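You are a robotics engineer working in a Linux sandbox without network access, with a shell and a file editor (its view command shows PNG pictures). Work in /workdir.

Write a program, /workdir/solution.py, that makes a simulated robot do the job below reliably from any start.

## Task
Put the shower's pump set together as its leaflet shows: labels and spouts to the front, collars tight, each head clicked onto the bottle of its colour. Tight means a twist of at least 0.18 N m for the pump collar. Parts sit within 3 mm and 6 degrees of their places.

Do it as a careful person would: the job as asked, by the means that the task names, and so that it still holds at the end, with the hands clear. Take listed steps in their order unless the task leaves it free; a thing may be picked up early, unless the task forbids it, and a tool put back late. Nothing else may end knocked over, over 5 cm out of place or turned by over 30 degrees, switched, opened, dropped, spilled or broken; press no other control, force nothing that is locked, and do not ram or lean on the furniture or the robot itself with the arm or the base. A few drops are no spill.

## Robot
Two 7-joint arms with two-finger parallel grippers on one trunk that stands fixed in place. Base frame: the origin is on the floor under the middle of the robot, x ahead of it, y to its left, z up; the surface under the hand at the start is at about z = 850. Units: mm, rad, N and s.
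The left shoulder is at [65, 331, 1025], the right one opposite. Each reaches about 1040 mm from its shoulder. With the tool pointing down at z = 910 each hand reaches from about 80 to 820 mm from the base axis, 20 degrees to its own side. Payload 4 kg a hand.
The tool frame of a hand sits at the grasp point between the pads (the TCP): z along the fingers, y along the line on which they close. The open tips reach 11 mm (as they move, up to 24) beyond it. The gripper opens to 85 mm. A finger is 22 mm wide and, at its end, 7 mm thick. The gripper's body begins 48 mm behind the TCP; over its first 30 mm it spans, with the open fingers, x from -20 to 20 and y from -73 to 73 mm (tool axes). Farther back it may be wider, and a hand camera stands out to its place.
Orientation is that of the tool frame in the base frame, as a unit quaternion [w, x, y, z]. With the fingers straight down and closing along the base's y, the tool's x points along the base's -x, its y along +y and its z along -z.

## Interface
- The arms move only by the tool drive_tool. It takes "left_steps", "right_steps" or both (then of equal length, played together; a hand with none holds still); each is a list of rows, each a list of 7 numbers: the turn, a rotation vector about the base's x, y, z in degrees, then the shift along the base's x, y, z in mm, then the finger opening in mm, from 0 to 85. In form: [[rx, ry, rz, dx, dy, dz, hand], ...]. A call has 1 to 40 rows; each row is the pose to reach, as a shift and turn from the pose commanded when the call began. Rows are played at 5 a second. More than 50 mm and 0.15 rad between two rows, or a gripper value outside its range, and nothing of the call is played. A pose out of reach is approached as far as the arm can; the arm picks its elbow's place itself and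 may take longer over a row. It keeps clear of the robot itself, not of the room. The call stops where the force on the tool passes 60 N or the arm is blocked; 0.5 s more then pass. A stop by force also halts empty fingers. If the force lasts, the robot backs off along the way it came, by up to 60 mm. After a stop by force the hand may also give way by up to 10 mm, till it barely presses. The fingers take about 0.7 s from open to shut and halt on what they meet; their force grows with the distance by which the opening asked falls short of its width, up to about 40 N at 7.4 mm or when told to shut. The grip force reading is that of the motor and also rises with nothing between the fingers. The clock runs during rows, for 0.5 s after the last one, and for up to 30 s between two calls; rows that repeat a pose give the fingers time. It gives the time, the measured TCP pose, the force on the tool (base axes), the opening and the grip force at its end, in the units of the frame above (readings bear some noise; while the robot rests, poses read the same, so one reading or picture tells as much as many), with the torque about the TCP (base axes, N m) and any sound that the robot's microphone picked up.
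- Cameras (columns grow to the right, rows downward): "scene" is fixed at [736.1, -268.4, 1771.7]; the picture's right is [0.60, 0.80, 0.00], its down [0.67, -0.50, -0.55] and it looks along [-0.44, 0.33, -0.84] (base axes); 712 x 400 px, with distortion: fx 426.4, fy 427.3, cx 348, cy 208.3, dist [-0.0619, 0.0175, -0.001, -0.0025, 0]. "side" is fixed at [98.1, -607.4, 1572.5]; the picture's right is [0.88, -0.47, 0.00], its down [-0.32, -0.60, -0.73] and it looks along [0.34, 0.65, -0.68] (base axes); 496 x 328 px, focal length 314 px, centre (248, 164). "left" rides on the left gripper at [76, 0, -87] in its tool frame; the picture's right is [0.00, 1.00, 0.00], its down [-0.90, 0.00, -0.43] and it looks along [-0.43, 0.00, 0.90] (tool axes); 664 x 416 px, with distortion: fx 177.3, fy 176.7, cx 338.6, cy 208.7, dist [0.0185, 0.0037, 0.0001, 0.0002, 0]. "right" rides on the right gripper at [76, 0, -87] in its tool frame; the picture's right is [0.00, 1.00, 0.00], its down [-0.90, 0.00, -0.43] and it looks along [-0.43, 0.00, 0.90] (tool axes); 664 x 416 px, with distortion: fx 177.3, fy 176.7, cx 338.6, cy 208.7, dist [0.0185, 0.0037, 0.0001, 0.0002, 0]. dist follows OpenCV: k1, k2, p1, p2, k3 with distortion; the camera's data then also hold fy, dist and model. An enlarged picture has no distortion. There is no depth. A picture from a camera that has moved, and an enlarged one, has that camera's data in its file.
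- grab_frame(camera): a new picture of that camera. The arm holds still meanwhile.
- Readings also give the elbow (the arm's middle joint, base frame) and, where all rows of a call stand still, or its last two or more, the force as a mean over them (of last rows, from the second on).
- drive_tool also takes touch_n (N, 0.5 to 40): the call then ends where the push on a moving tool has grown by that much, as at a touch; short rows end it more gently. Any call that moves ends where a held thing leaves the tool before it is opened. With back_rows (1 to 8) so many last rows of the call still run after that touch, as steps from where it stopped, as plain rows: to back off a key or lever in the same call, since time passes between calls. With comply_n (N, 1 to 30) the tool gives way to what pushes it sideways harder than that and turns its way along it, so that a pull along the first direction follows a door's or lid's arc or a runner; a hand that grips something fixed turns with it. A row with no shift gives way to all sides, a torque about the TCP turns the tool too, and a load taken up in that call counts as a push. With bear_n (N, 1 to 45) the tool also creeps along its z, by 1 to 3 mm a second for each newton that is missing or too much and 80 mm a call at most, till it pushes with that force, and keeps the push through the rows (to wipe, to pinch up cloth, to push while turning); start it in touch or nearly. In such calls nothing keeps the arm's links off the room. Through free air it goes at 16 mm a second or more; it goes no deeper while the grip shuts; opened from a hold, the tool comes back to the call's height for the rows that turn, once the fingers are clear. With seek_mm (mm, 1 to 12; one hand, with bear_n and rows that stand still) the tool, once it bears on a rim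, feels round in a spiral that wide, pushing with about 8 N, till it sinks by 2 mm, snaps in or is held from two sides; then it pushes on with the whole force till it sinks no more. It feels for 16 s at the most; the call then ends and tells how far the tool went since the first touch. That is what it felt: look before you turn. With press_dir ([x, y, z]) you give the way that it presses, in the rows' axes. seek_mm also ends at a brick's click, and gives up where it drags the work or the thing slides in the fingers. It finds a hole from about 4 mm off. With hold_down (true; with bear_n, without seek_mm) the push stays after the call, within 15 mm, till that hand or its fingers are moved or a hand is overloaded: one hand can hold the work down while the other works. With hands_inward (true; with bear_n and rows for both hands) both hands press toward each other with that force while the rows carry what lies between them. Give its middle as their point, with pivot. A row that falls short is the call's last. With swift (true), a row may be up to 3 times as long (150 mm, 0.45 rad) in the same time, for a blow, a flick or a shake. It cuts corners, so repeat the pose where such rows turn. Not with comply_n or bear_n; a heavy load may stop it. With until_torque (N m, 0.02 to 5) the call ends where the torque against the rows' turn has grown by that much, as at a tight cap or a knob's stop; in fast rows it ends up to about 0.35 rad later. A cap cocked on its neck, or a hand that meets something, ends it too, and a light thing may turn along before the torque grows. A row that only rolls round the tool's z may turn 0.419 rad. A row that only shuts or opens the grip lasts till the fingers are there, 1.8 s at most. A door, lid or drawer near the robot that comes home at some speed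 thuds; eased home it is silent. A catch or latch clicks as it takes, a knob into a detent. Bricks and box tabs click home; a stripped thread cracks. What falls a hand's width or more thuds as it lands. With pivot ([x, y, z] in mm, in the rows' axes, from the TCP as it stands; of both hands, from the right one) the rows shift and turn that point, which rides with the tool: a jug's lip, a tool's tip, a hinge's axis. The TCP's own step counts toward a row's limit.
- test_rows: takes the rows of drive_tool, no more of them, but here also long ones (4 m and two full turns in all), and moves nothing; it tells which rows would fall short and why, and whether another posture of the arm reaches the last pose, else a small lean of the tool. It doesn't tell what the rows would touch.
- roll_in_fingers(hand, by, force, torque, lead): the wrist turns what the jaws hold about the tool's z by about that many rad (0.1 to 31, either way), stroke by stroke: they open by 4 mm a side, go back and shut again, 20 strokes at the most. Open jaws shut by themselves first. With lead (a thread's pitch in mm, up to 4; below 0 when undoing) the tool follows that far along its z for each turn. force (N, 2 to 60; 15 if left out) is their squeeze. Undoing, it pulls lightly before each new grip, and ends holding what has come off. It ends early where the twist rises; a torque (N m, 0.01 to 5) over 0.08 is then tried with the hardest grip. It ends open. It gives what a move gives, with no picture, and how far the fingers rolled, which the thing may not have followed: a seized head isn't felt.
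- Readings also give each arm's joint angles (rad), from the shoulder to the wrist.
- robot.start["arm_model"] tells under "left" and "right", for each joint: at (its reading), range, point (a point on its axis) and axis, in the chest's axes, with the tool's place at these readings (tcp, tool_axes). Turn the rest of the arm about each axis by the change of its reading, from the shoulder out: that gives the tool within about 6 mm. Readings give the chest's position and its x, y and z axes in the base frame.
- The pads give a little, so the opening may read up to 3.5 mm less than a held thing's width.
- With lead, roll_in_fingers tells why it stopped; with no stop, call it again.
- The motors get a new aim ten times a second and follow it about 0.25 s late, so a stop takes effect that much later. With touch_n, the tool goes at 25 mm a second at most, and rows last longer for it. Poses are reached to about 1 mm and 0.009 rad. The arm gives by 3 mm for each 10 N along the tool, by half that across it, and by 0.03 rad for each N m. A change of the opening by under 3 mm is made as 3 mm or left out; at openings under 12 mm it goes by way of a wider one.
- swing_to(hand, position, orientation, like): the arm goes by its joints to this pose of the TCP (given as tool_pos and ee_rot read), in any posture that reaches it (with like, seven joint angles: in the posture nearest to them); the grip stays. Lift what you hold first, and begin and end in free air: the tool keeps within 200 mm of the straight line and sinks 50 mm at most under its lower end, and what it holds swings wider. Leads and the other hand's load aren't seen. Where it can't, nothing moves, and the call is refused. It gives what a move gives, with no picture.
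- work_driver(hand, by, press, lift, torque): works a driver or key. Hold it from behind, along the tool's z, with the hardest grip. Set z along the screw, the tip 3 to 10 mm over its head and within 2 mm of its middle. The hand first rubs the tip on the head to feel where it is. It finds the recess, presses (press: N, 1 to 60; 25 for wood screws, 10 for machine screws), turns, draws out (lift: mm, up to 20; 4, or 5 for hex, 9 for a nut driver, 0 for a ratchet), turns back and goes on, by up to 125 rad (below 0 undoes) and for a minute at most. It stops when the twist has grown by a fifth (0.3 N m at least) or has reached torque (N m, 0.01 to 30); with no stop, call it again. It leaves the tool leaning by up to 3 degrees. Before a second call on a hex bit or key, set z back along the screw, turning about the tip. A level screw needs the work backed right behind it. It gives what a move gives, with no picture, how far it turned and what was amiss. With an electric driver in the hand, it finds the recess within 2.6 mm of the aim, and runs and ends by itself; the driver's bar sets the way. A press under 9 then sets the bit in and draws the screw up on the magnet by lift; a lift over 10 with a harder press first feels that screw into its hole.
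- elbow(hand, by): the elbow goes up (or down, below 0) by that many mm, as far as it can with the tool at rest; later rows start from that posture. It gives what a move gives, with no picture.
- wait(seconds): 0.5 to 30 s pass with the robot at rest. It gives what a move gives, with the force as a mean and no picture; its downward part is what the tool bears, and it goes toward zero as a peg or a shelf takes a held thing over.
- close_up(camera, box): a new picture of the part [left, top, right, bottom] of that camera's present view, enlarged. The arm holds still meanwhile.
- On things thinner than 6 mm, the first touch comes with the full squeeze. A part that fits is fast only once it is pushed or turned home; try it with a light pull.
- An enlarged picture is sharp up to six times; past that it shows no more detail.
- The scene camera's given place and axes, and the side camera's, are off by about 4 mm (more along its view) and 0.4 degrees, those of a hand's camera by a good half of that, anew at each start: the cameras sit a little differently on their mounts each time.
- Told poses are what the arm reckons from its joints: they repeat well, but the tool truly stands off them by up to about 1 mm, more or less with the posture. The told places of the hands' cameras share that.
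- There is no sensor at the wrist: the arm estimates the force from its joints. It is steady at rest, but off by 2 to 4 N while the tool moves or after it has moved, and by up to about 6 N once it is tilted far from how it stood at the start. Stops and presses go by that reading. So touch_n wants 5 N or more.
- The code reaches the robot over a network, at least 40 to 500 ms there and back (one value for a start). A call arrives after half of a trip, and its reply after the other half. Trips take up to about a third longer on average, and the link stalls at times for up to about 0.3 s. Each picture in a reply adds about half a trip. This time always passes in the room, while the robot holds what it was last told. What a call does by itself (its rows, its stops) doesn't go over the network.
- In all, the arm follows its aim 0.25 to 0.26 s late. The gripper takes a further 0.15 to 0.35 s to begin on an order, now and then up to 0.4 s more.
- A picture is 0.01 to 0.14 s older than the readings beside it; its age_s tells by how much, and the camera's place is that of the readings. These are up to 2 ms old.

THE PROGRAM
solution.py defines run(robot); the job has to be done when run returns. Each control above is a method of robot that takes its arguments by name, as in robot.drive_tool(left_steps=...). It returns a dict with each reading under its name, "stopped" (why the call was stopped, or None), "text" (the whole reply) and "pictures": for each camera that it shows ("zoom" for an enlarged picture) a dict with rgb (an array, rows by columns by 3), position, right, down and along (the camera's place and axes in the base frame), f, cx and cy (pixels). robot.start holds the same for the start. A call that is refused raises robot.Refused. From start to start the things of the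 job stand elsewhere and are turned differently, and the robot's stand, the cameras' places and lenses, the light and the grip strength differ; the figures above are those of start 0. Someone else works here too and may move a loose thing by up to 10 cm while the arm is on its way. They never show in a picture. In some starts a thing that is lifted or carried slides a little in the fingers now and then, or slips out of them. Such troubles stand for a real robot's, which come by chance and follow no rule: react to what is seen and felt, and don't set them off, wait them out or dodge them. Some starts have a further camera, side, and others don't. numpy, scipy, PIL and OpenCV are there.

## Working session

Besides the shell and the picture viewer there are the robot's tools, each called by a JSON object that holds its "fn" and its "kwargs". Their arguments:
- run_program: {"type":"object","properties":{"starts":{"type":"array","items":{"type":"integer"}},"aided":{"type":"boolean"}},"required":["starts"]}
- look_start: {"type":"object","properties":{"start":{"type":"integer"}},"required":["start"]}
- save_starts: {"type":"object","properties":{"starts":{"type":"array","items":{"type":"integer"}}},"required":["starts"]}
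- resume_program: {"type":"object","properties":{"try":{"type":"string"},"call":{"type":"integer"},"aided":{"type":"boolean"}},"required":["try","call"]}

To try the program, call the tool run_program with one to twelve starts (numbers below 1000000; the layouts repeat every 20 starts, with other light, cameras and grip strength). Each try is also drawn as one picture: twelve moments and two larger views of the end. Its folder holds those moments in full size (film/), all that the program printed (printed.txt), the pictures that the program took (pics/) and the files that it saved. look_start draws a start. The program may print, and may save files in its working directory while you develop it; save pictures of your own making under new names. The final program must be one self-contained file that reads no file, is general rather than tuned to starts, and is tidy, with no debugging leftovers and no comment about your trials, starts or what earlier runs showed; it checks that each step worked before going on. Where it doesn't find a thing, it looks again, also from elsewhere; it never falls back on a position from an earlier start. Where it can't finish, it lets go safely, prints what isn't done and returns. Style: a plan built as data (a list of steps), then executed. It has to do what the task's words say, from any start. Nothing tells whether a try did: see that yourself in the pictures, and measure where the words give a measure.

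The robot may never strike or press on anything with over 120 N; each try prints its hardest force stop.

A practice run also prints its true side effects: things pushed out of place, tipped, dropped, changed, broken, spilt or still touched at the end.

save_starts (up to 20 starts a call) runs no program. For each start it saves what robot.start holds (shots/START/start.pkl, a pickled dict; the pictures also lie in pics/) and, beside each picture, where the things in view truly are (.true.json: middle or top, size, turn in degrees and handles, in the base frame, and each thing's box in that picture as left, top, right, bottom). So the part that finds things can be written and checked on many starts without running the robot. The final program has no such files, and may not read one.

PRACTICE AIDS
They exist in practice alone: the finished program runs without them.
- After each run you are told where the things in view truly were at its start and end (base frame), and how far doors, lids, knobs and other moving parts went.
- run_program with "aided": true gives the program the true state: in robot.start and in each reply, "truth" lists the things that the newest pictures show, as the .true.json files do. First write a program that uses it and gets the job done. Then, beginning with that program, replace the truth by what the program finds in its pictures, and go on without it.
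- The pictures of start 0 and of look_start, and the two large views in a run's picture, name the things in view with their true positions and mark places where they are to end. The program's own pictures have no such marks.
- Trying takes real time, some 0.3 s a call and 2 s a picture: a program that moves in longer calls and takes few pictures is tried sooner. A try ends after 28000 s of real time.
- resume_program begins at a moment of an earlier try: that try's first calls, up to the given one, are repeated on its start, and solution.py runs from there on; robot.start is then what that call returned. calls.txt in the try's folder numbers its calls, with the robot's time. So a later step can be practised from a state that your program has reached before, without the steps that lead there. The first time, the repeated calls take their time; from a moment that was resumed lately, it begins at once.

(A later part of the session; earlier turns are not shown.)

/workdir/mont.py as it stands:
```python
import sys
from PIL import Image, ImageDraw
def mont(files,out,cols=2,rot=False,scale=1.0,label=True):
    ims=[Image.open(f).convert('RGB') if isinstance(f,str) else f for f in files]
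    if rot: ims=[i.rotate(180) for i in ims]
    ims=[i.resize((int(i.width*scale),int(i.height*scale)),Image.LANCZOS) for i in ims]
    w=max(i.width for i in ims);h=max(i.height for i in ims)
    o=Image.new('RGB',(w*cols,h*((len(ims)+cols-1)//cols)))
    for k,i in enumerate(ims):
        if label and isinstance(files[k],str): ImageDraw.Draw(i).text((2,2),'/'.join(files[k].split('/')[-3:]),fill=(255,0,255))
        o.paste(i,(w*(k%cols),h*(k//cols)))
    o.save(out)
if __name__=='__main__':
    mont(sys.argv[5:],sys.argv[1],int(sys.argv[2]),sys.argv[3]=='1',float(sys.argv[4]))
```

```bash
cd /workdir && cat src/30_vision.py
```

```text
# ---------------------------------------------------------------------------
# Pictures, and how shapes are fitted to them.
# ---------------------------------------------------------------------------

EDGE_DIRECTIONS = 8
TRAY_GREY = 120.0

# Ranges of hue, saturation and value, once the trays' grey is balanced to TRAY_GREY.
TINTS = {
    "orange": ((12, 36), (0.68, 1), (0.42, 9)),
    "amber": ((22, 48), (0.57, 1), (0.56, 9)),
    "green": ((85, 160), (0.28, 1), (0.12, 9)),
    "blue": ((195, 245), (0.38, 1), (0.15, 9)),
    "yellow": ((35, 60), (0.68, 1), (0.2, 9)),
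    "red": ((-20, 14), (0.48, 1), (0.15, 9)),
    "purple": ((255, 310), (0.35, 1), (0.1, 9)),
    "white": ((-40, 320), (0, 0.22), (0.56, 9)),
    "paper": ((-40, 320), (0, 0.3), (0.3, 9)),
    "grey": ((-40, 320), (0, 0.28), (0.15, 9)),
    "black": ((-40, 320), (0, 0.5), (0, 0.29)),
}


def picture_pose(picture):
    pose = shift(*picture["position"])
    axes = np.array([picture["right"], picture["down"], picture["along"]]).T
    pose[:3, :3] = Rotation.from_matrix(axes).as_matrix()
    return pose


def sample(image, pixels):
    column, row = np.moveaxis(np.rint(pixels).astype(int), -1, 0)
    return image[np.clip(row, 0, image.shape[0] - 1), np.clip(column, 0, image.shape[1] - 1)]


class Camera:
    """A hand camera: its mount as told and as measured, and its white balance."""

    def __init__(self, told):
        self.told = self.mount = told
        self.gains = np.ones(3, np.float32)


class View:
    """A close-up, with the pose and the opening that the hand had then."""

    def __init__(self, picture, camera, tool, opening):
        self.rgb, self.focus = np.asarray(picture["rgb"], np.uint8), float(picture["f"])
        self.centre = np.array([picture["cx"], picture["cy"]]) - 0.5
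        self.camera, self.tool = camera, tool
        self.hand = gripper_shape(round(float(np.clip(opening, 0, 85.5)), 1))

    @property
    def pose(self):
        return self.tool @ self.camera.mount

    @property
    def eye(self):
        return self.pose[:3, 3]

    def pixels(self, seen):
        return seen[..., :2] / np.maximum(seen[..., 2:], 1.0) * self.focus + self.centre

    def project(self, points):
        return self.pixels(carry(inv(self.pose), points))

    def scale(self, point):
        """Pixels per mm at the point."""
        return self.focus / max(carry(inv(self.pose), point)[2], 1.0)

    def frames(self, pixels):
        return np.all((pixels > 3) & (pixels < np.array(self.rgb.shape[1::-1]) - 4), -1)

    def tint(self, name):
        """For each pixel, how much it looks like that colour, or like coiled wire."""
        colours = cv2.GaussianBlur(self.rgb * self.camera.gains, (0, 0), 0.6)
        if name == "wire":
            grey = np.log(colours.mean(2) + 40)
            ridges = cv2.morphologyEx(grey, cv2.MORPH_TOPHAT, cv2.getStructuringElement(cv2.MORPH_ELLIPSE, (5, 5)))
            return np.clip(4 * cv2.GaussianBlur(np.clip((ridges - 0.05) / 0.06, 0, 1), (0, 0), 2.0), 0, 1)
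        hsv = cv2.cvtColor(colours / 255, cv2.COLOR_RGB2HSV)
        hsv[..., 0] = (hsv[..., 0] + 40) % 360 - 40
        low, high = np.array(TINTS[name], float).T
        return cv2.inRange(hsv, low, high) / np.float32(255)

    @functools.lru_cache(maxsize=10)
    def slopes(self):
        image = cv2.GaussianBlur(np.sqrt(self.rgb.astype(np.float32) + 8) * 20, (0, 0), 1.0)
        return cv2.Sobel(image, -1, 1, 0) / 8, cv2.Sobel(image, -1, 0, 1) / 8

    @functools.lru_cache(maxsize=10)
    def edge_gaps(self):
        """For each pixel and direction, the distance to the nearest edge that runs that way."""
        gx, gy = self.slopes()
        xx, yy, xy = (gx * gx).sum(2), (gy * gy).sum(2), (gx * gy).sum(2)
        angle, strength = 0.5 * np.arctan2(2 * xy, xx - yy), 50 * np.sqrt(xx + yy)
        dx, dy = (np.int16(strength * part(angle)) for part in (np.cos, np.sin))
        edges = cv2.Canny(dx, dy, 110, 220, L2gradient=True) > 0
        ways = np.arange(EDGE_DIRECTIONS, dtype=np.float32) * np.float32(np.pi / EDGE_DIRECTIONS)
        blanks = [np.uint8(~(edges & (abs(np.cos(angle - way)) > 0.93))) for way in ways]
        return np.dstack([cv2.distanceTransform(blank, cv2.DIST_L2, 3).clip(0, 99) for blank in blanks])


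class Outline:
    """Those edges of a shape that one view shows, and their matches in the picture."""

    def __init__(self, view, shape, pose, others=()):
        points, tangents, shown = shape.contour(pose, view.eye)
        shown &= view.frames(view.project(points))
        hand = [] if shape is view.hand else [(view.hand, view.tool)]
        for body, place in [*hand, *others]:
            shown[shown] = ~body.hides(place, points[shown], view.eye, 0.3)
        shown[shown] = ~shape.hides(pose, points[shown], view.eye)
        self.view, self.count = view, int(shown.sum())
        self.points, self.tangents = carry(inv(pose), points[shown]), tangents[shown] @ pose[:3, :3]

    def trace(self, seen):
        """Pixels and normals of the edges, for a pose of the shape in the camera's frame."""
        pixels = self.view.pixels(carry(seen, self.points))
        way = unit(self.view.pixels(carry(seen, self.points + 0.1 * self.tangents)) - pixels)
        return pixels, way[:, ::-1] * (-1, 1)

    def agreement(self, pose, shifts, slack):
        """For each shift of the pose, how many samples lie within the slack (mm) of an edge."""
        normals = self.trace(inv(self.view.pose) @ pose)[1]
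        way = np.rint(np.arctan2(normals[:, 1], normals[:, 0]) / np.pi * EDGE_DIRECTIONS).astype(int)
        pixels = self.view.project(carry(pose, self.points) + shifts[:, None])
        gaps = self.view.edge_gaps()
        column, row = np.moveaxis(np.clip(np.rint(pixels), 0, np.array(gaps.shape[1::-1]) - 1).astype(int), -1, 0)
        reach = max(1.5, slack * self.view.scale(pose[:3, 3]))
        return np.exp(-0.5 * (gaps[row, column, way % EDGE_DIRECTIONS] / reach) ** 2).sum(1)

    def match(self, seen, reach):
        """Looks for an edge on either side of each sample, up to that many pixels away."""
        pixels, self.normals = self.trace(seen)
        steps = np.arange(-reach - 1, reach + 1.1, 0.5)
        probes = np.float32(pixels[:, None] + self.normals[:, None] * steps[:, None])
        gx, gy = (cv2.remap(slope, probes, None, cv2.INTER_LINEAR) for slope in self.view.slopes())
        nx, ny = self.normals[:, None, :1], self.normals[:, None, 1:]
        across, along = norm(gx * nx + gy * ny, axis=2), norm(gy * nx - gx * ny, axis=2)
        here = across[:, 2:-2]
        peaks = (here > across[:, 1:-3]) & (here >= across[:, 3:-1]) & (here > np.maximum(1.5, 2 * along[:, 2:-2]))
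        merit = peaks * np.sqrt(here) * np.exp(-2 * (steps[2:-2] / reach) ** 2)
        each, best = np.arange(self.count), merit.argmax(1) + 2
        before, at, after = (across[each, best + k] for k in (-2, 0, 2))
        offsets = steps[best] + np.clip(0.5 * (before - after) / (before - 2 * at + after - 1e-9), -0.5, 0.5)
        self.matches, self.matched = pixels + self.normals * offsets[:, None], merit.max(1) > 0

    def misses(self, seen):
        pixels = self.view.pixels(carry(seen, self.points))
        return np.sum((pixels - self.matches) * self.normals, 1)[self.matched]


def fit(outlines, seen_at, spread, reaches=(8, 5, 3, 3)):
    """The changes that lay the outlines onto their pictures' edges.

    seen_at gives, for a vector of changes, each shape's pose in its camera's frame;
    spread tells how large each change is expected to be.
    """
    spread = np.asarray(spread, float)
    axes = np.diag(spread)[spread > 0]
    shown = [index for index, outline in enumerate(outlines) if outline.count]
    amounts = np.zeros(len(axes))

    def misses(amounts):
        poses = seen_at(amounts @ axes)
        return np.concatenate([[], *(outlines[index].misses(poses[index]) for index in shown)])

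    for reach in reaches:
        poses = seen_at(amounts @ axes)
        for index in shown:
            outlines[index].match(poses[index], reach)
        now, step = misses(amounts), np.zeros(len(axes))
        slopes = np.array([(misses(amounts + 1e-4 * way) - now) / 1e-4 for way in np.eye(len(axes))])
        for _ in range(8):
            weights = 0.25 / (1 + ((now + step @ slopes) / (reach / 4)) ** 2) ** 2
            weighted = slopes * weights
            step = -np.linalg.solve(weighted @ slopes.T + np.eye(len(axes)), weighted @ now + amounts)
        amounts = amounts + step
    return amounts @ axes


def nudged(pose, change, pivot=(0, 0, 0)):
    """The pose shifted and turned in its parent's axes, about a point of its own."""
    centre = carry(pose, pivot)
    return shift(*(centre + change[:3])) @ turn(*change[3:6]) @ shift(*-centre) @ pose


def support(outlines, pose):
    """The share of the outlines that lies on edges of the pictures."""
    hits = sum(outline.agreement(pose, np.zeros((1, 3)), 0.4)[0] for outline in outlines if outline.count)
    return hits / max(12, sum(outline.count for outline in outlines))


def tint_peaks(views, marks, rests, low, high, step, count):
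    """The poses over a rectangle at which the marks fall best on their tints in all views.

    A mark is a tint, a weight and points; a rest is a pose over the base frame's origin.
    """
    pad = int(max(norm(points, axis=1).max() for _, _, points in marks) / step) + 2
    columns, rows = (int((b - a) / step) + 1 for a, b in zip(low, high))
    cells = grid(np.arange(-pad, columns + pad), np.arange(-pad, rows + pad), [0]) * step + (*low, 0)
    tints = {tint: [view.tint(tint) for view in views] for tint, _, _ in marks}

    @functools.lru_cache(maxsize=None)
    def layer(tint, height):
        total, seen = 0.0, 0.3
        for view, mask in zip(views, tints[tint]):
            pixels = view.project(cells + UP * height)
            shown = view.frames(pixels)
            total, seen = total + shown * sample(mask, pixels), seen + shown
        return np.float32(total / seen).reshape(columns + 2 * pad, rows + 2 * pad)

    scores = np.zeros((len(rests), columns, rows), np.float32)
    for score, rest in zip(scores, rests):
        for tint, weight, points in marks:
            for i, j, k in np.rint(carry(rest, points) / step).astype(int) + (pad, pad, 0):
                score += weight / len(points) * layer(tint, k * step)[i : i + columns, j : j + rows]
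    best, peaks, clear = scores.max(0), [], int(10 / step) + 1
    for _ in range(count):
        i, j = np.unravel_index(best.argmax(), best.shape)
        peaks.append((best[i, j], shift(low[0] + i * step, low[1] + j * step) @ rests[scores[:, i, j].argmax()]))
        best[max(0, i - clear) : i + clear + 1, max(0, j - clear) : j + clear + 1] = -9
    return peaks


def balance(camera, views, points):
    """Sets the camera's white balance by the trays, which are most of what is grey at these points."""
    pixels = [view.project(points) for view in views]
    colours = np.vstack([sample(view.rgb, p[view.frames(p)]) for view, p in zip(views, pixels)]) + 1.0
    saturation = 1 - colours.min(1) / colours.max(1)
    grey = saturation < np.mean(np.percentile(saturation, (15, 70)))
    camera.gains = np.float32(TRAY_GREY / np.median(colours[grey], 0))


def outlines_of(views, shape, pose, others=()):
    return [outline for view in views if (outline := Outline(view, shape, pose, others)).count]


def best_trial(outlines, poses, shifts, slack):
    """Of all the poses with all the shifts, the one whose outlines lie best on edges."""
    votes = np.zeros((len(poses), len(shifts))) - 1e-3 * norm(shifts, axis=1)
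    for outline in outlines:
        votes += [outline.agreement(pose, shifts, slack) for pose in poses]
    pose, offset = np.unravel_index(votes.argmax(), votes.shape)
    return shift(*shifts[offset]) @ poses[pose]


def align(views, shape, pose, slide, spread, others=(), reaches=(6, 4, 3)):
    """Slides a shape onto the edges in the views, by up to slide mm, and fits it there.

    Gives the pose and its support; spread is as for fit, in the base frame's axes.
    """
    outlines = outlines_of(views, shape, pose, others)
    if not outlines:
        return pose, 0.0
    step = max(0.5, slide / 6)
    trials = [nudged(pose, (0, 0, 0, 0, 0, yaw), shape.middle) for yaw in span(-2 * spread[5], 2 * spread[5], 2)]
    pose = best_trial(outlines, trials, grid(span(-slide, slide, step), span(-slide, slide, step), [0]), step)
    eyes = np.array([inv(outline.view.pose) for outline in outlines])
    change = fit(outlines, lambda change: eyes @ nudged(pose, change, shape.middle), spread, reaches)
    pose = nudged(pose, change, shape.middle)
    return pose, support(outlines, pose)


def calibrate(camera, finger_views, views, shape, pose):
    """Measures the camera's mount by the fingers and by a level shape seen from several sides."""
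    camera.mount = camera.told
    fingers = [Outline(view, view.hand, view.tool) for view in finger_views]
    shifts = grid(span(-8.4, 8.4, 0.7), span(-8.4, 8.4, 0.7), span(-14, 14, 1.0))
    votes = sum(f.agreement(f.view.tool, shifts @ f.view.tool[:3, :3].T, 0.4) for f in fingers)
    camera.mount = mount = shift(*-shifts[votes.argmax()]) @ camera.told
    for slide in (12, 4):
        pose, _ = align(views, shape, pose, slide, (3, 3, 3, 0, 0, 2), reaches=(10, 7, 5))
    outlines = [Outline(view, shape, pose) for view in views]

    def seen_at(change):
        eye, place = inv(nudged(mount, change[:6])), nudged(pose, change[6:])
        return [eye] * len(fingers) + [eye @ inv(view.tool) @ place for view in views]

    change = fit(fingers + outlines, seen_at, (2, 2, 2, 0.3, 0.3, 0.3, 2, 2, 2, 0, 0, 1), (6, 5, 4, 3, 3))
    camera.mount, pose = nudged(mount, change[:6]), nudged(pose, change[6:])
    return pose, support(outlines, pose), np.mean([support([f], f.view.tool) for f in fingers])
```

```bash
cd /workdir && cat src/35_things.py src/40_arm.py
```

```text
# ---------------------------------------------------------------------------
# The things on the bench, and what is known of them.
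# ---------------------------------------------------------------------------


@dataclass(eq=False)
class Thing:
    """A thing, the marks (tint, weight, points) that it is known by, and its pose once found."""

    name: str
    shape: Shape
    marks: list
    yaws: range = range(1)
    pose: np.ndarray = None

    @property
    def round(self):
        return len(self.yaws) == 1

    @property
    def middle(self):
        return carry(self.pose, self.shape.middle)


def hoops(*heights_and_radii, x=0.0, y=0.0):
    return np.vstack([ring(z, r, x, y, 8.0)[:, :3] for z, r in heights_and_radii])


def border(x, y, z, half_x, half_y):
    return rectangle(x, y, z, half_x, half_y, 16.0)[:, :3]


def plain(tint, inside, outside, contrast=0.6):
    return [(tint, 1.0, inside), (tint, -contrast, outside)]


def new_caddy():
    plate = np.vstack([border(0, 0, 16, 113, 53), grid(span(-100, 100, 20), (-48, -18), [16])])
    floors = np.vstack([border(x, y, 16, 8, 8) for x, y in POCKETS.values()])
    rims = [border(x, y, 42, 30, 30) for x, y in POCKETS.values()]
    rims += [hoops((42, 8), x=x, y=y) for x, y in (FUNNEL_SOCKET, BRUSH_SOCKET)]
    weighted = [(0.6, plate), (0.4, floors), (-0.6, np.vstack(rims)), (-0.5, border(0, 0, 8, 132, 72))]
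    return Thing("caddy", CADDY, [("black", *mark) for mark in weighted], range(0, 360, 5))


def new_tray(shape):
    inside = np.vstack([border(0, 0, 5, 117, 122), border(0, 0, 5, 70, 70)])
    return Thing("tray", shape, plain("grey", inside, border(0, 0, 0, 133, 138), 1.0), range(-21, 22, 3))


def new_leaflet():
    inside = grid([0], span(-200, 200, 20), (8, 16))
    outside = np.vstack([grid([0], span(-200, 200, 50), [-12]), grid([0], (-224, 224), (6, 12, 18, 24))])
    marks = plain("paper", carry(LEAFLET_LEAN, inside), carry(LEAFLET_LEAN, outside), 1.0)
    return Thing("leaflet", LEAFLET, marks, range(-21, 22, 3))


def new_bottle(colour):
    marks = plain(colour, grid((-22, 22), (-22, 22), (8, 80, 96)), grid((-31, 0, 31), (-31, 0, 31), [96]))
    return Thing(f"{colour} bottle", BOTTLE, marks, range(0, 90, 6))


def new_barrel():
    marks = plain("white", hoops((110, 9.5), (108, 10), (80, 7)), hoops((110, 17)))
    return Thing("barrel", BARREL, marks + [("purple", -1.0, hoops((40, 2), (54, 2)))])


def new_spring():
    return Thing("spring", SPRING, plain("wire", hoops((3, 5), (12, 5), (21, 5)), hoops((3, 11), (21, 11))))


def new_piston():
    inside, outside = hoops((4, 4.5), (16, 2), (28, 2), (42, 2.5)), hoops((4, 10), (42, 8))
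    return Thing("piston", PISTON, plain("red", inside, outside))


def new_collar():
    inside = hoops((2, 14), (14, 14), (18, 9), (20, 2))
    return Thing("collar", COLLAR, plain("black", inside, hoops((14, 21), (14, 25))))


def new_head(colour):
    tint = "amber" if colour == "orange" else colour
    body = plain(tint, hoops((16, 8), (16, 4)), hoops((16, 15), (16, 19)))
    spout = plain(tint, grid([0], span(-30, -14, 2), [12]), grid((-7, 7), span(-30, -18, 4), [12]))
    marks = [(tint, weight / 2, points) for _, weight, points in body + spout]
    return Thing(f"{colour} head", HEAD, marks, range(0, 360, 5))


def new_funnel():
    return Thing("funnel", FUNNEL, plain("yellow", hoops((54, 19), (48, 17), (36, 9)), hoops((54, 26))))


def new_brush():
    bristles = plain("white", hoops((104, 8), (88, 8), (72, 8)), hoops((104, 15)))
    return Thing("brush", BRUSH, bristles + [("purple", 0.5, hoops((40, 3), (54, 3)))])


class Bench:
    """The table's height and all things that have been found on it."""

    def __init__(self):
        self.table = NOMINAL_TABLE
        self.caddy, self.leaflet = new_caddy(), new_leaflet()
        self.trays = {"left": new_tray(TALL_PARTS_TRAY), "right": new_tray(SMALL_PARTS_TRAY)}
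        self.parts = []

    def known(self, *but):
        things = [self.caddy, self.leaflet, *self.trays.values(), *self.parts]
        return [thing for thing in things if thing.pose is not None and thing not in but]

    def bodies(self, *but):
        return [(thing.shape, thing.pose) for thing in self.known(*but)]

    def floor(self, point):
        """The height of the table, the tray or the caddy under the point."""
        for base, height in [(self.caddy, CADDY_FLOOR), *((tray, TRAY_FLOOR) for tray in self.trays.values())]:
            if base.pose is not None and all(abs(carry(inv(base.pose), point)[:2]) < base.shape.half[:2]):
                return self.table + height
        return self.table

    def find_fixture(self, thing, views, low, high):
        """Finds the caddy, a tray or the leaflet within a rectangle of the table."""
        rests = [shift(z=self.table) @ turn(z=yaw) for yaw in thing.yaws]
        fits = []
        for _, pose in tint_peaks(views, thing.marks, rests, low, high, 4.0, 8):
            fits.append(align(views, thing.shape, pose, 15, (3, 3, 0, 0, 0, 2), reaches=(8, 5, 3)))
            if fits[-1][1] > 0.6:
                break
        pose, share = max(fits, key=lambda found: found[1])
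        if share > 0.3:
            thing.pose = pose
        return share > 0.3

    def sightings(self, thing, views, centre, half, count):
        """Poses at which the views show such a thing standing, the clearest first."""
        rests = [shift(z=self.table + 3) @ turn(z=yaw) for yaw in thing.yaws]
        spread, found = (1, 1, 0.1, 0.3, 0.3, 0 if thing.round else 5), []
        for score, pose in tint_peaks(views, thing.marks, rests, centre[:2] - half, centre[:2] + half, 2.0, count + 3):
            if score > 0.25:
                pose[2, 3] = self.floor(pose[:3, 3])
                pose, share = align(views, thing.shape, pose, 4, spread)
                if share > 0.5:
                    found.append((score * share, pose))
        return [pose for _, pose in sorted(found, key=lambda pair: -pair[0])]

    def is_free(self, thing, pose):
        middle = carry(pose, [thing.shape.middle])
        return all(other.shape.gap(other.pose, middle, 5)[0] > 3 for other in self.known(thing) if other in self.parts)

    def find_parts(self, things, views, centre, half):
        """Looks for things that are alike; gives whether all of them were found."""
        missing = list(things)
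        for pose in self.sightings(things[0], views, centre, half, len(things)):
            if missing and self.is_free(missing[0], pose):
                missing.pop(0).pose = pose
        return not missing

    def find_label(self, bottle, views):
        """Turns the bottle's pose so that its front is the side that shows the label, if one does."""
        label, scores = grid(span(-18, 18, 4), [-26.2], span(35, 67, 4)), np.zeros(4)
        poses = [bottle.pose @ turn(z=90 * side) for side in range(4)]
        for view in views:
            white = view.tint("white")
            for side, pose in enumerate(poses):
                points = carry(pose, label)
                shown = view.frames(view.project(points)) & (unit(points - view.eye) @ pose[:3, 1] > 0.12)
                for shape, place in [(view.hand, view.tool), *self.bodies(bottle)]:
                    shown[shown] = ~shape.hides(place, points[shown], view.eye, 1.5)
                share = sample(white, view.project(points[shown])).sum() / max(shown.sum(), 0.6 * len(label))
                scores[side] = max(scores[side], share)
        bottle.pose = poses[scores.argmax()]
        print("label", bottle.name, scores)  # DEV
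        return scores.max() > max(0.5, np.sort(scores)[-2] + 0.3)

    def clearance(self, points, *but, limit=15.0):
        """How near the points come to the table or to any known thing."""
        low, high = points.min(0) - limit, points.max(0) + limit
        near = [t for t in self.known(*but) if norm(t.middle - np.clip(t.middle, low, high)) < t.shape.reach]
        return min(limit, points[:, 2].min() - self.table + 3, *(t.shape.gap(t.pose, points, limit).min() for t in near))


# ---------------------------------------------------------------------------
# The arms.
# ---------------------------------------------------------------------------

FINGERS_DOWN = turn(x=180)


class Trouble(Exception):
    """Something did not work out; the step is looked at anew and tried again."""


def tool_pose(position, azimuth, tilt=(0, 0, 0)):
    """Fingers down with the camera toward the azimuth, then tilted by a turn vector."""
    return shift(*position) @ turn(*tilt) @ turn(z=azimuth) @ FINGERS_DOWN


def azimuth_and_tilt(pose):
    tilt = turn_onto(-UP, pose[:3, 2])
    return heading((tilt.T @ pose)[:3, 0]), turn_vector(tilt)


class Arm:
    """One arm with its camera. It keeps the commanded pose, to which all rows refer."""

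    def __init__(self, robot, side, readings):
        self.robot, self.side, self.readings = robot, side, readings
        self.sign = 1 if side == "left" else -1
        self.shoulder = np.array(readings["arm_model"][side]["point"][0]) + readings["chest position"]
        self.aim = self.pose
        self.grip = min(85.0, self.opening)
        self.camera = Camera(inv(self.pose) @ picture_pose(readings["pictures"][side]))

    def read(self, name):
        return np.array(self.readings[f"{self.side}_{name}"], float)

    @property
    def pose(self):
        pose = shift(*self.read("tool_pos"))
        pose[:3, :3] = Rotation.from_quat(np.roll(self.read("ee_rot"), -1)).as_matrix()
        return pose

    @property
    def opening(self):
        return float(self.read("opening"))

    def call(self, control, **arguments):
        reply = getattr(self.robot, control)(**arguments)
        self.readings.update(reply)
        return reply

    def wrist_turn(self, pose):
        """About how far the last joint is from the middle of its range at that pose."""
        return wrap(azimuth_and_tilt(pose)[0] - heading(pose[:3, 3] - self.shoulder))

    def play(self, poses, grips=None, **options):
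        rows = [
            [*turn_vector(pose @ inv(self.aim)), *(pose - self.aim)[:3, 3], grip]
            for pose, grip in zip(poses, itertools.repeat(self.grip) if grips is None else grips)
        ]
        reply = self.call("drive_tool", **{f"{self.side}_steps": np.array(rows).tolist()}, **options)
        self.grip = float(rows[-1][6])
        astray = reply["stopped"] or "bear_n" in options or norm((self.pose - poses[-1])[:3, 3]) > 6
        self.aim = self.pose if astray else poses[-1]
        return reply

    def way_to(self, goal, step):
        """Poses along a straight line, turning the way round that the last joint allows."""
        (start, tilt), (end, end_tilt) = azimuth_and_tilt(self.aim), azimuth_and_tilt(goal)
        natural = heading(self.aim[:3, 3] - self.shoulder)
        by_joint = natural - self.sign * np.degrees(self.read("joint angles")[6])
        start = by_joint + wrap(start - by_joint)
        if abs(wrap(end - start)) < 15 and norm((goal - self.aim)[:2, 3]) < 60:
            end = start + wrap(end - start)
        else:
            end = heading(goal[:3, 3] - self.shoulder) + self.wrist_turn(goal)
        first, last = np.r_[self.aim[:3, 3], start, tilt], np.r_[goal[:3, 3], end, end_tilt]
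        count = int(max(norm((last - first)[:3]) / step, (abs(end - start) + norm(end_tilt - tilt)) / 8)) + 1
        return [tool_pose(p[:3], p[3], p[4:]) for p in np.linspace(first, last, count + 1)[1:]]

    def move(self, goal, step=35.0, grip=None):
        """Goes to the goal through free air."""
        if grip is not None:
            self.grip = float(grip)
        poses = self.way_to(goal, step) + [goal]
        for chunk in np.array_split(poses, (len(poses) + 20) // 21):
            reply = self.play(list(chunk))
            if reply["stopped"]:
                raise Trouble(f"the {self.side} arm was stopped: {reply['stopped']}")
        if norm((self.pose - goal)[:3, 3]) > 4 or norm(turn_vector(self.pose @ inv(goal))) > 3:
            self.aim = self.pose
            raise Trouble(f"the {self.side} arm fell short of its goal")
        self.aim = nudged(goal, 0.3 * np.r_[(self.pose - goal)[:3, 3], turn_vector(self.pose @ inv(goal))])

    def home_in(self, goal, point):
        """Comes down onto the goal in small steps until a point of the tool frame is in line.

        Gives the shift by which the aim has to lie off the goal for that.
        """
        bias = np.zeros(3)
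        for count, height in enumerate((1.5, 0, 1.5, 0, 1.5, 0)):
            self.play([shift(*(bias + UP * height)) @ goal])
            error = (carry(self.pose, point) - carry(goal, point)) * (1, 1, 0)
            if count and norm(error) < 0.3 + 0.03 * count:
                break
            bias -= 0.5 * error
        print("homed", count, error, bias)  # DEV
        return shift(*bias)

    def travel(self, goal, height, grip=None):
        """Goes up to the height, across, and down to the goal."""
        if self.aim[2, 3] < height - 1:
            self.move(shift(z=height - self.aim[2, 3]) @ self.aim, 25.0)
        self.move(shift(z=max(0.0, height - goal[2, 3])) @ goal, grip=grip)
        if goal[2, 3] < height:
            self.move(goal, 25.0)

    def unwind(self, height):
        """Straightens the shoulder if its two upright joints have wound up against each other."""
        joints = self.read("joint angles")
        if abs(joints[2]) > 0.9:
            goal = tool_pose((self.shoulder[0] + 330, self.shoulder[1], height), 0)
            self.travel(goal, height - 60)
            self.call(
                "swing_to",
                hand=self.side,
                position=goal[:3, 3].tolist(),
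                orientation=np.roll(Rotation.from_matrix(goal[:3, :3]).as_quat(), 1).tolist(),
                like=(self.read("joint angles") * (0, 0, 0, 1, 0, 1, 0)).tolist(),
            )
            self.aim = self.pose

    def set_grip(self, opening, rows=4):
        return self.play([self.aim] * rows, [float(opening)] * rows)

    def look(self, point, width):
        """A close-up of the point that is at least that wide there, as far as the lens allows."""
        lens = self.robot.start["pictures"][self.side]
        size = np.array(lens["rgb"].shape[1::-1], float)
        seen = carry(inv(self.pose @ self.camera.mount), point)
        depth = max(seen[2], 20.0)
        half = size / 2 / np.clip(size[0] * depth / (lens["f"] * width), 1.3, 6.0)
        middle = np.clip(seen[:2] / depth * lens["f"] + (lens["cx"], lens["cy"]), half, size - half)
        box = [int(round(edge)) for edge in (*(middle - half), *(middle + half))]
        picture = self.call("close_up", camera=self.side, box=box)["pictures"]["zoom"]
        tool = picture_pose(picture) @ inv(self.camera.told)
        tool[:3, 3] = self.read("tool_pos")
        return View(picture, self.camera, tool, self.opening)
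```

```bash
cd /workdir && cat src/50_survey.py dev/e5.py dev/rec.py dev/lib.py
```

```text
# ---------------------------------------------------------------------------
# Looking over the bench.
# ---------------------------------------------------------------------------

HIGH = NOMINAL_TABLE + 300


class Scout:
    """Moves the hand cameras about to find things."""

    def __init__(self, arms, bench):
        self.arms, self.bench = arms, bench

    def other(self, arm):
        return self.arms["right" if arm.side == "left" else "left"]

    def stand_by(self, arm):
        """Takes the arm to its own side, from where its camera watches the caddy."""
        x, y = self.bench.caddy.pose[:2, 3]
        post = tool_pose((x - 50, y + arm.sign * 320, self.bench.table + 230), 0, (-arm.sign * 40, 0, 0))
        if norm(arm.aim - post) > 20:
            arm.travel(post, self.bench.table + 250)

    def take_turn(self, arm):
        self.stand_by(self.other(arm))
        arm.unwind(HIGH + 50)

    def overview(self, x):
        for arm in self.arms.values():
            arm.move(shift(z=max(0.0, HIGH - arm.aim[2, 3])) @ arm.aim, grip=85)
        for arm in sorted(self.arms.values(), key=lambda arm: arm.sign * arm.aim[1, 3]):
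            arm.move(tool_pose((x, arm.sign * 220, HIGH + 50), 0))
        views = []
        for arm in self.arms.values():
            views += [arm.look((x + 20, arm.sign * y, NOMINAL_TABLE), 760) for y in (60, 380)]
            balance(arm.camera, views[-2:], grid(span(x - 140, x + 100, 10), span(-550, 550, 10), [NOMINAL_TABLE]))
        return views

    def calibrate(self, arm):
        """Looks at the caddy and the fingers from three sides; gives the table's height."""
        caddy = self.bench.caddy
        natural = heading(caddy.middle - arm.shoulder)
        views, finger_views = [], []
        for azimuth, height in ((-110, 210), (110, 210), (0, 280)):
            goal = tool_pose((*caddy.middle[:2], NOMINAL_TABLE + height), natural + azimuth)
            arm.travel(goal, NOMINAL_TABLE + 210, grip=40)
            views.append(arm.look(caddy.middle, 420))
            finger_views.append(arm.look(carry(arm.pose, (0, 0, 16)), 88))
        pose, share, finger_share = calibrate(arm.camera, finger_views, views, CADDY, caddy.pose)
        print("calibrated", arm.side, pose[:3, 3], share, finger_share, arm.camera.mount[:3, 3])  # DEV
        if min(share, finger_share) < 0.7:
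            raise Trouble(f"the {arm.side} camera could not be measured against the caddy")
        caddy.pose = pose
        return pose[2, 3]

    def find_fixtures(self, x):
        bench, views = self.bench, self.overview(x)
        if not bench.find_fixture(bench.caddy, views, (220, -350), (700, 350)):
            raise Trouble("the caddy was not found")
        heights = []
        for arm in self.arms.values():
            self.take_turn(arm)
            heights.append(self.calibrate(arm))
        bench.table = bench.caddy.pose[2, 3] = np.mean(heights)
        for arm, height in zip(self.arms.values(), heights):
            arm.camera.mount = shift(z=height - bench.table) @ arm.camera.mount
        y = bench.caddy.pose[1, 3]
        for thing, low, high in (
            (bench.trays["left"], (220, y + 100), (700, y + 600)),
            (bench.trays["right"], (220, y - 600), (700, y - 100)),
            (bench.leaflet, (400, -400), (850, 400)),
        ):
            if not bench.find_fixture(thing, views, low, high):
                raise Trouble(f"a {thing.name} was not found")

    def view_from(self, arm, eye, point):
        """Takes the camera to the eye's place, leaning the hand so that it faces the point."""
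        lean = np.clip(np.degrees(np.arctan2(point[0] - eye[0], eye[2] - point[2])) + 4, -12, 25)
        pose = tool_pose((0, 0, 0), 0, (0, -lean, 0))
        arm.travel(shift(*(eye - (pose @ arm.camera.mount)[:3, 3])) @ pose, self.bench.table + 220, grip=85)

    def scan(self, arm, centre):
        """Pictures of the table round the centre, from three places."""
        height, width = (380, 480) if arm.side == "left" else (310, 340)
        centre, views = np.array([*centre[:2], self.bench.table]), []
        for x, y in ((0.3, -0.33), (-0.08, 0), (0.3, 0.33))[:: arm.sign]:
            self.view_from(arm, centre + (x * width, y * width, height), centre)
            views += [arm.look(centre + (dx, 0.6 * y * width, 20), width) for dx in (-80, 90)]
        return views

    def find_parts(self, arm, things):
        self.take_turn(arm)
        centre = self.bench.trays[arm.side].middle
        views = self.scan(arm, centre)
        for name in dict.fromkeys(thing.name for thing in things):
            self.bench.find_parts([thing for thing in things if thing.name == name], views, centre, np.array((200, 280)))
        return views


@dataclass(frozen=True)
class Grip:
    width: float
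    height: float
    depth: float
    squeeze: float
    spins: tuple = tuple(range(0, 360, 15))

    def tool(self, spin, pitch):
        return shift(z=self.height) @ turn(z=spin) @ FINGERS_DOWN @ turn(y=pitch) @ shift(z=self.depth - tip_of(self.width))

GRIPS = {
 'bottle': Grip(24.8,108,6,4), 'barrel': Grip(24.5,109.3,9,4), 'spring': Grip(11.8,17,6,3), 'piston': Grip(8.2,36,8,4),
 'collar': Grip(31.8,9,6,5), 'head': Grip(22,10,7,6,(-105,-90,-75,75,90,105)), 'funnel': Grip(42,51,7,3), 'brush': Grip(20.9,95,10,4)}

def fmt(p): return f"{p[:3,3]} lean {turn_vector(turn_onto(UP,p[:3,2]))[:2]} yaw {heading(p[:,0]):.1f}"
class Fitter:
    def __init__(s, arms, bench, scout): s.arms, s.bench, s.scout = arms, bench, scout
    def room(s, arm, tool, opening, *but):
        if abs(arm.wrist_turn(tool)) > 135: return -99
        points = carry(tool, gripper_shape(opening).skin)
        return s.bench.clearance(points, *but, limit=8)
    def pick(s, arm, part, goal):
        g = GRIPS[part.name.split()[-1]]; s.scout.take_turn(arm)
        def merit(spin):
            t = part.pose @ g.tool(spin, 0); m = s.room(arm, t, g.width + 10, part) - abs(azimuth_and_tilt(t)[0]) / 100
            if not part.round: m += s.room(arm, goal @ g.tool(spin, 0), g.width + 10, part)
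            return m
        spin = max(g.spins, key=merit); tool = part.pose @ g.tool(spin, 0)
        arm.travel(shift(z=40) @ tool, 1080, g.width + 10)
        v = arm.look(part.middle, 2 * part.shape.reach + 50); old = part.pose
        part.pose, share = align([v], part.shape, part.pose, 3, (1, 1, 0, .2, .2, 0 if part.round else 2), s.bench.bodies(part))
        print('PICK', part.name, fmt(part.pose), 'moved', (part.pose - old)[:3, 3], share)
        tool = part.pose @ g.tool(spin, 0)
        arm.play(arm.way_to(tool, 5) + [tool], touch_n=8); arm.set_grip(g.width - g.squeeze, 6)
        print('grasp error',(arm.pose-tool)[:3,3]); s.hold = inv(arm.pose) @ part.pose; s.g = g; s.hold[1, 3] = 0; part.pose = None
        arm.move(shift(z=45) @ arm.aim, 10)
    def measure(s, arm, part, base):
        mid = carry(arm.pose @ s.hold, part.shape.middle) - UP * 10; w = 2 * part.shape.reach + 50
        own, watch = arm.look(mid, w), s.scout.other(arm).look(mid, w); tool = own.tool; hand = [(own.hand, tool)]
        held = tool @ s.hold; rest = s.bench.bodies(base) + [(part.shape, held)]
        ob, wb = Outline(own, base.shape, base.pose, rest), Outline(watch, base.shape, base.pose, rest + hand)
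        op, wp = Outline(own, part.shape, held, s.bench.bodies()), Outline(watch, part.shape, held, s.bench.bodies() + hand)
        sq = grid(span(-3, 3, .4), span(-3, 3, .4), [0]); place = best_trial([ob], [base.pose], sq, .4) if ob.count else base.pose
        sh = sq @ watch.pose[:3, :3].T; off = sh[sum(o.agreement(p, sh, .4) for o, p in ((wb, place), (wp, held)) if o.count).argmax()]
        def seen(c):
            h, b = tool @ nudged(s.hold, c[:6], UP * s.g.height), nudged(place, c[6:12], base.shape.middle); e, w = inv(own.pose), inv(watch.pose) @ shift(*(off + c[12:]))
            return e @ b, w @ b, e @ h, w @ h
        c = fit([ob, wb, op, wp], seen, (2, .5, 2, .5, 3, 0 if part.round else 2, 1.5, 1.5, .5, .3, .3, 0 if base.round else 1, 1, 1, 1), (8, 5, 3, 3))
        S = seen(c); sup = [round(float(support([o], o.view.pose @ p)), 2) for o, p in zip([ob, wb, op, wp], S)]
        s.hold = nudged(s.hold, c[:6], UP * s.g.height); new = nudged(place, c[6:12], base.shape.middle)
        print('MEAS', part.name, 'hold', c[:6], 'base', (new - base.pose)[:3, 3], 'off', off + c[12:], sup, [o.count for o in (ob, wb, op, wp)]); base.pose = new
        dbg(part.name, [(own, [(ob, S[0]), (op, S[2])]), (watch, [(wb, S[1]), (wp, S[3])])])
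    def place(s, arm, part, base, seat, mouth, stop):
        def tool(h):
            goal = shift(*carry(base.pose, np.array(seat) + UP * mouth)) @ shift(z=h - mouth) @ turn(z=heading(s.bench.caddy.pose[:, 0]))
            return goal @ turn(z=spin) @ inv(s.hold)
        spin = 0
        if part.round: spin = -azimuth_and_tilt(tool(0))[0]
        arm.travel(tool(mouth + 15 + 60 * (part.name == "barrel")), 1040 + s.hold[2, 3]); s.measure(arm, part, base)
        s.tool = tool
        for attempt in range(4):
            arm.move(tool(mouth + 5), 5); s.measure(arm, part, base); bias = arm.home_in(tool(mouth + 2), s.hold[:3, 3])
            if stop is None: return
            r = arm.play([bias @ tool(h) for h in [*span(mouth + 1, stop, 1.5), stop]], touch_n=6)
            short = (arm.pose - tool(stop))[2, 3]
            print('DOWN', part.name, 'foot error', (arm.pose @ s.hold - tool(stop) @ s.hold)[:3, 3], bool(r['stopped']))
            if short < min(4, mouth - stop - 3): break
        part.pose = arm.pose @ s.hold; s.final = tool(0) @ s.hold
    def leave(s, arm, part):
        arm.set_grip(s.g.width + 10, 5); arm.move(shift(z=45) @ arm.aim, 8); part.pose = s.final
        top = carry(part.pose, UP * 2 * part.shape.middle[2]); vs = [a.look(top, 100) for a in (arm, s.scout.other(arm))]
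        dbg(part.name + '_end', [(v, [(Outline(v, part.shape, part.pose, s.bench.bodies(part)), inv(v.pose) @ part.pose)]) for v in vs])
        for t in arm.readings.get('truth', []):
            if norm(np.array(t['centre'][:2]) - top[:2]) < 20: print('   TRUTH', t)
_n = [0]
def dbg(name, items):
    ims = []
    for v, os_ in items:
        im = v.rgb.copy()
        for (o, seen), col in zip(os_, ((0, 255, 255), (255, 0, 255))):
            uv = v.pixels(carry(seen, o.points)); uv = np.rint(uv[v.frames(uv)]).astype(int); im[uv[:, 1], uv[:, 0]] = col
        ims.append(im)
    _n[0] += 1; cv2.imwrite(f'd{_n[0]:03d}_{name.replace(" ", "_")}.png', np.hstack(ims)[..., ::-1])
def run(robot):
    import os; print(os.path.exists('/workdir/dev/lib.py'), os.getcwd())
    R=dict(robot.start); arms={s:Arm(robot,s,R) for s in('left','right')}; b=Bench(); sc=Scout(arms,b); L,Rt=arms.values()
    left=[*map(new_bottle,POCKETS),new_brush(),new_funnel()]+[new_barrel() for _ in POCKETS]
    right=[*map(new_head,POCKETS)]+[f() for f in(new_collar,new_piston,new_spring) for _ in POCKETS]
    b.parts=left+right
    sc.find_fixtures(400); sc.find_parts(Rt,right); vs=sc.find_parts(L,left); [b.find_label(t,vs) for t in left[:3]]; F=Fitter(arms,b,sc)
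    try:
        for k,xy in enumerate(POCKETS.values()):
            F.pick(L,left[k],b.caddy.pose@shift(*xy,18)); F.place(L,left[k],b.caddy,(*xy,18),24,0.5); F.leave(L,left[k])
        for k in range(3):
            F.pick(L,left[5+k],None); F.place(L,left[5+k],left[k],(0,0,5.7),46,9.5); F.leave(L,left[5+k])
        for k in range(3):
            F.pick(Rt,right[9+k],None); F.place(Rt,right[9+k],left[5+k],(0,0,72),38.3,29); F.leave(Rt,right[9+k])
        for k in range(3):
            F.pick(Rt,right[6+k],None); F.place(Rt,right[6+k],left[5+k],(0,0,94),16.3,5); F.leave(Rt,right[6+k])
    finally:
        _pickle.dump(({s:(a.camera.mount,a.camera.gains) for s,a in arms.items()},[(t.name,t.pose) for t in b.known()],b.table),open('state.pkl','wb'))


# ---- development wrapper: records every call ----
import pickle as _pickle, sys as _sys, traceback as _tb
np.set_printoptions(precision=2, suppress=True, linewidth=200)
class _Rec:
    def __init__(s, robot):
        s._r = robot; s.start = robot.start; s.Refused = robot.Refused; s.old = []
        if robot.start['t'] > 0.5:
            import json; src, n = json.load(open('/workdir/dev/resume.json')); s.old = _pickle.load(open(f'/workdir/runs/{src}/log.pkl', 'rb'))[:n + 1]; s.start = s._fill(s.old[0][2])
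        s.log = [('start', {}, s._strip(s.start))]; s.last = dict(s.start)
    def _fill(s, r):
        q = dict(r); q['pictures'] = {a: dict(b, rgb=cv2.imdecode(b['png'], 1)) for a, b in r.get('pictures', {}).items()}; return q
    def _strip(s, r):
        q = dict(r); q['pictures'] = {a: {'png': cv2.imencode('.png', np.asarray(b['rgb'], np.uint8))[1], **{x: y for x, y in b.items() if x != 'rgb'}} for a, b in r.get('pictures', {}).items()}; return q
    def __getattr__(s, n):
        def f(**k):
            try:
                if len(s.log) < len(s.old):
                    o = s.old[len(s.log)]; assert o[0] == n, ('replay', len(s.log), o[0], n)
                    if 'refused' in o[2]: raise s.Refused(o[2]['refused'])
                    r = s._fill(o[2])
                else: r = getattr(s._r, n)(**k)
            except s.Refused as e:
                s.log.append((n, k, {'refused': str(e)})); print('   #', len(s.log) - 1, n, 'REFUSED', e); raise
            s.log.append((n, k, s._strip(r))); s.last.update(r)
            if n in ('close_up', 'grab_frame'): print('   #', len(s.log) - 1, 'pic', k['camera'])
            elif n == 'test_rows': print('   #', len(s.log) - 1, n, r['text'][:300])
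            else:
                h = k.get('hand') or ('left' if 'left_steps' in k else 'right')
                x = ' | '.join(l for l in r['text'].split('\n') if not l.startswith(('left_', 'right_', 'chest', 't:', 'left joints', 'right joints')))
                print('   #', len(s.log) - 1, n[:5], h[0], {a: b for a, b in k.items() if 'steps' not in a and a not in ('hand', 'like', 'position', 'orientation')} or '', 't', r.get('t'), r[h + '_tool_pos'], 'F', r[h + '_wrist_force'], 'Tz', r[h + '_ft_torque'][2], 'op', r[h + '_opening'], r[h + '_finger_force'], 'j7', r[h + '_joint angles'][6], x.replace('the force on the tool changed by as much as was asked; the commanded pose now lies on the row\'s line, as far along as the tool got', 'touch'))
            return r
        return f
_run = run
def run(robot):
    r = _Rec(robot); o = _sys.stdout; _sys.stdout = open('out.txt', 'w', buffering=1)
    try: _run(r)
    except Exception: _tb.print_exc(file=_sys.stdout); print(_tb.format_exc()[-600:], file=o)
    finally: _pickle.dump(r.log, open('log.pkl', 'wb')); _sys.stdout.close(); _sys.stdout = o
import sys,glob,pickle,json,time,os
sys.path.insert(0,'/workdir')
from PIL import Image
from mont import mont
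exec(compile(''.join(open(f).read() for f in sorted(glob.glob('/workdir/src/*.py'))),'ALL','exec'))
np.set_printoptions(precision=2,suppress=True,linewidth=200)
def load(run):
    log=pickle.load(open(run+'/log.pkl','rb')); files=sorted(glob.glob(run+'/pics/*zoom.png'),key=lambda f:int(os.path.basename(f).split('_')[0])); R=dict(log[0][2]); cams={}
    def pose(h):
        p=shift(*R[h+'_tool_pos']); p[:3,:3]=Rotation.from_quat(np.roll(R[h+'_ee_rot'],-1)).as_matrix(); return p
    for h in('left','right'): cams[h]=Camera(inv(pose(h))@picture_pose(R['pictures'][h]))
    V=[];truth=R.get('truth')
    for i,e in enumerate(log[1:],1):
        n,a,r=e[:3]; R.update(r)
        if n=='close_up':
            p=dict(r['pictures']['zoom']); p['rgb']=cv2.imdecode(p['png'],1) if 'png' in p else np.array(Image.open(files[len(V)]).convert('RGB')); h=a['camera']
            if h not in cams: V.append(None); continue
            t=picture_pose(p)@inv(cams[h].told); t[:3,3]=R[h+'_tool_pos']; v=View(p,cams[h],t,R[h+'_opening']); v.side=h; v.call=i; v.opening=R[h+'_opening']; v.truth=r.get('truth'); V.append(v)
    return V,cams,truth
def draw(v,items,size=330,crop=True,pad=15):
    """items: list of (shape,pose[,others])"""
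    U=[v.project(carry(it[1],Outline(v,*it).points)) for it in items]; uv=np.vstack(U)
    if not len(uv): return Image.new('RGB',(size,size))
    if crop:
        lo,hi=uv.min(0)-pad,uv.max(0)+pad; c=(lo+hi)/2; k=size/max(hi-lo); M=np.array([[k,0,size/2-k*c[0]],[0,k,size/2-k*c[1]]]); im=cv2.warpAffine(v.rgb,M,(size,size),flags=cv2.INTER_CUBIC)
    else: k=1; M=np.eye(3)[:2]; im=v.rgb.copy()
    for u,col in zip(U,itertools.cycle([(0,255,255),(255,0,255),(255,255,0)])):
        for p in u*k+M[:,2]: im[int(round(p[1])),int(round(p[0]))]=col
    return Image.fromarray(im)
SURVEYS=sorted(glob.glob('/workdir/runs/00[78]_*'))
def dimfit(make,d0,sig,obs,pose_spread=(1,1,0,0,0,0),rounds=3,reaches=(5,3,3)):
    """obs: list of (views,pose). Fits dims by keeping the sample count fixed (make must give equal counts)."""
    d=np.array(d0,float); obs=[list(o) for o in obs]
    for it in range(rounds):
        sh=make(d); sens=[make(d+np.eye(len(d))[k]*1e-4) for k in range(len(d))]; H=np.diag(1/np.square(sig)); g=H@(d-d0); allr=[]
        for o in obs:
            o[1],_=align(o[0],sh,o[1],1,pose_spread,reaches=reaches); T=o[1]; R=[];J=[]
            for v in o[0]:
                P,t,ok=sh.contour(T,v.eye); ok&=v.frames(v.project(P)); ok[ok]=~v.hand.hides(v.tool,P[ok],v.eye,.3); ok[ok]=~sh.hides(T,P[ok],v.eye); ol=Outline(v,sh,T)
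                if not ol.count: continue
                ol.match(inv(v.pose)@T,reaches[min(it,len(reaches)-1)])
                f=lambda s,T:np.sum((v.project(s.contour(T,v.eye)[0][ok])-ol.matches)*ol.normals,1)[ol.matched]
                r=f(sh,T); R.append(r); J.append(np.array([(f(s,T)-r)/1e-4 for s in sens]+[(f(sh,nudged(T,np.eye(6)[k]*1e-4))-r)/1e-4 for k in range(6) if pose_spread[k]]).T)
            if not R: continue
            r=np.concatenate(R);J=np.vstack(J); w=1/(1+(r/(2 if it<2 else 1))**2)**2; A=J.T@(J*w[:,None]); b=J.T@(w*r); n=len(d); K=A[:n,n:]@inv(A[n:,n:]+1e-3*np.eye(len(A)-n))
            H+=A[:n,:n]-K@A[n:,:n]; g+=b[:n]-K@b[n:]; allr.append(r)
        d=d-np.linalg.solve(H,g)
    return d,np.median(abs(np.concatenate(allr))),obs
def loadcal(run):
    V,cams,T=load(run); c,things,table=pickle.load(open(run+'/state.pkl','rb'))
    for h in cams: cams[h].mount,cams[h].gains=c[h]
    return V,things,T
def toolat(run,call,h):
    R={}
    for e in pickle.load(open(run+'/log.pkl','rb'))[:call+1]: R.update(e[2])
    p=shift(*R[h+'_tool_pos']); p[:3,:3]=Rotation.from_quat(np.roll(R[h+'_ee_rot'],-1)).as_matrix(); return p,R[h+'_opening']
def dots(v,P,col=(0,255,255)):
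    im=v.rgb.copy(); uv=v.project(P)
    for p in uv[v.frames(uv)]: im[int(round(p[1])),int(round(p[0]))]=col
    return Image.fromarray(im)
def plane(v,T,u,w,ur,wr,k=4,g=10,o=(0,0,0)):
    """rectify plane spanned by local axes u (right), w (up) of pose T"""
    a,b=np.meshgrid(np.arange(*ur,1/k),np.arange(wr[1],wr[0],-1/k)); P=carry(T,a[...,None]*np.array(u)+b[...,None]*np.array(w)+o)
    im=cv2.remap(v.rgb,np.float32(v.project(P)),None,cv2.INTER_CUBIC); im=np.uint8(255*(im/255)**.6); ov=im.copy()
    for x in range(int(np.ceil(ur[0]/g))*g,int(ur[1]),g): X=int((x-ur[0])*k); cv2.line(ov,(X,0),(X,9999),(0,255,255)); cv2.putText(im,str(x),(X-8,10),0,.35,(0,0,255))
    for z in range(int(np.ceil(wr[0]/g))*g,int(wr[1]),g): Y=int((wr[1]-z)*k); cv2.line(ov,(0,Y),(9999,Y),(0,255,255)); cv2.putText(im,str(z),(0,Y+3),0,.35,(0,0,255))
    return Image.fromarray(cv2.addWeighted(im,.75,ov,.25,0))
def facing(v,T):
    d=carry(inv(T),v.eye); return unit(np.array([-d[1],d[0],0]))
```

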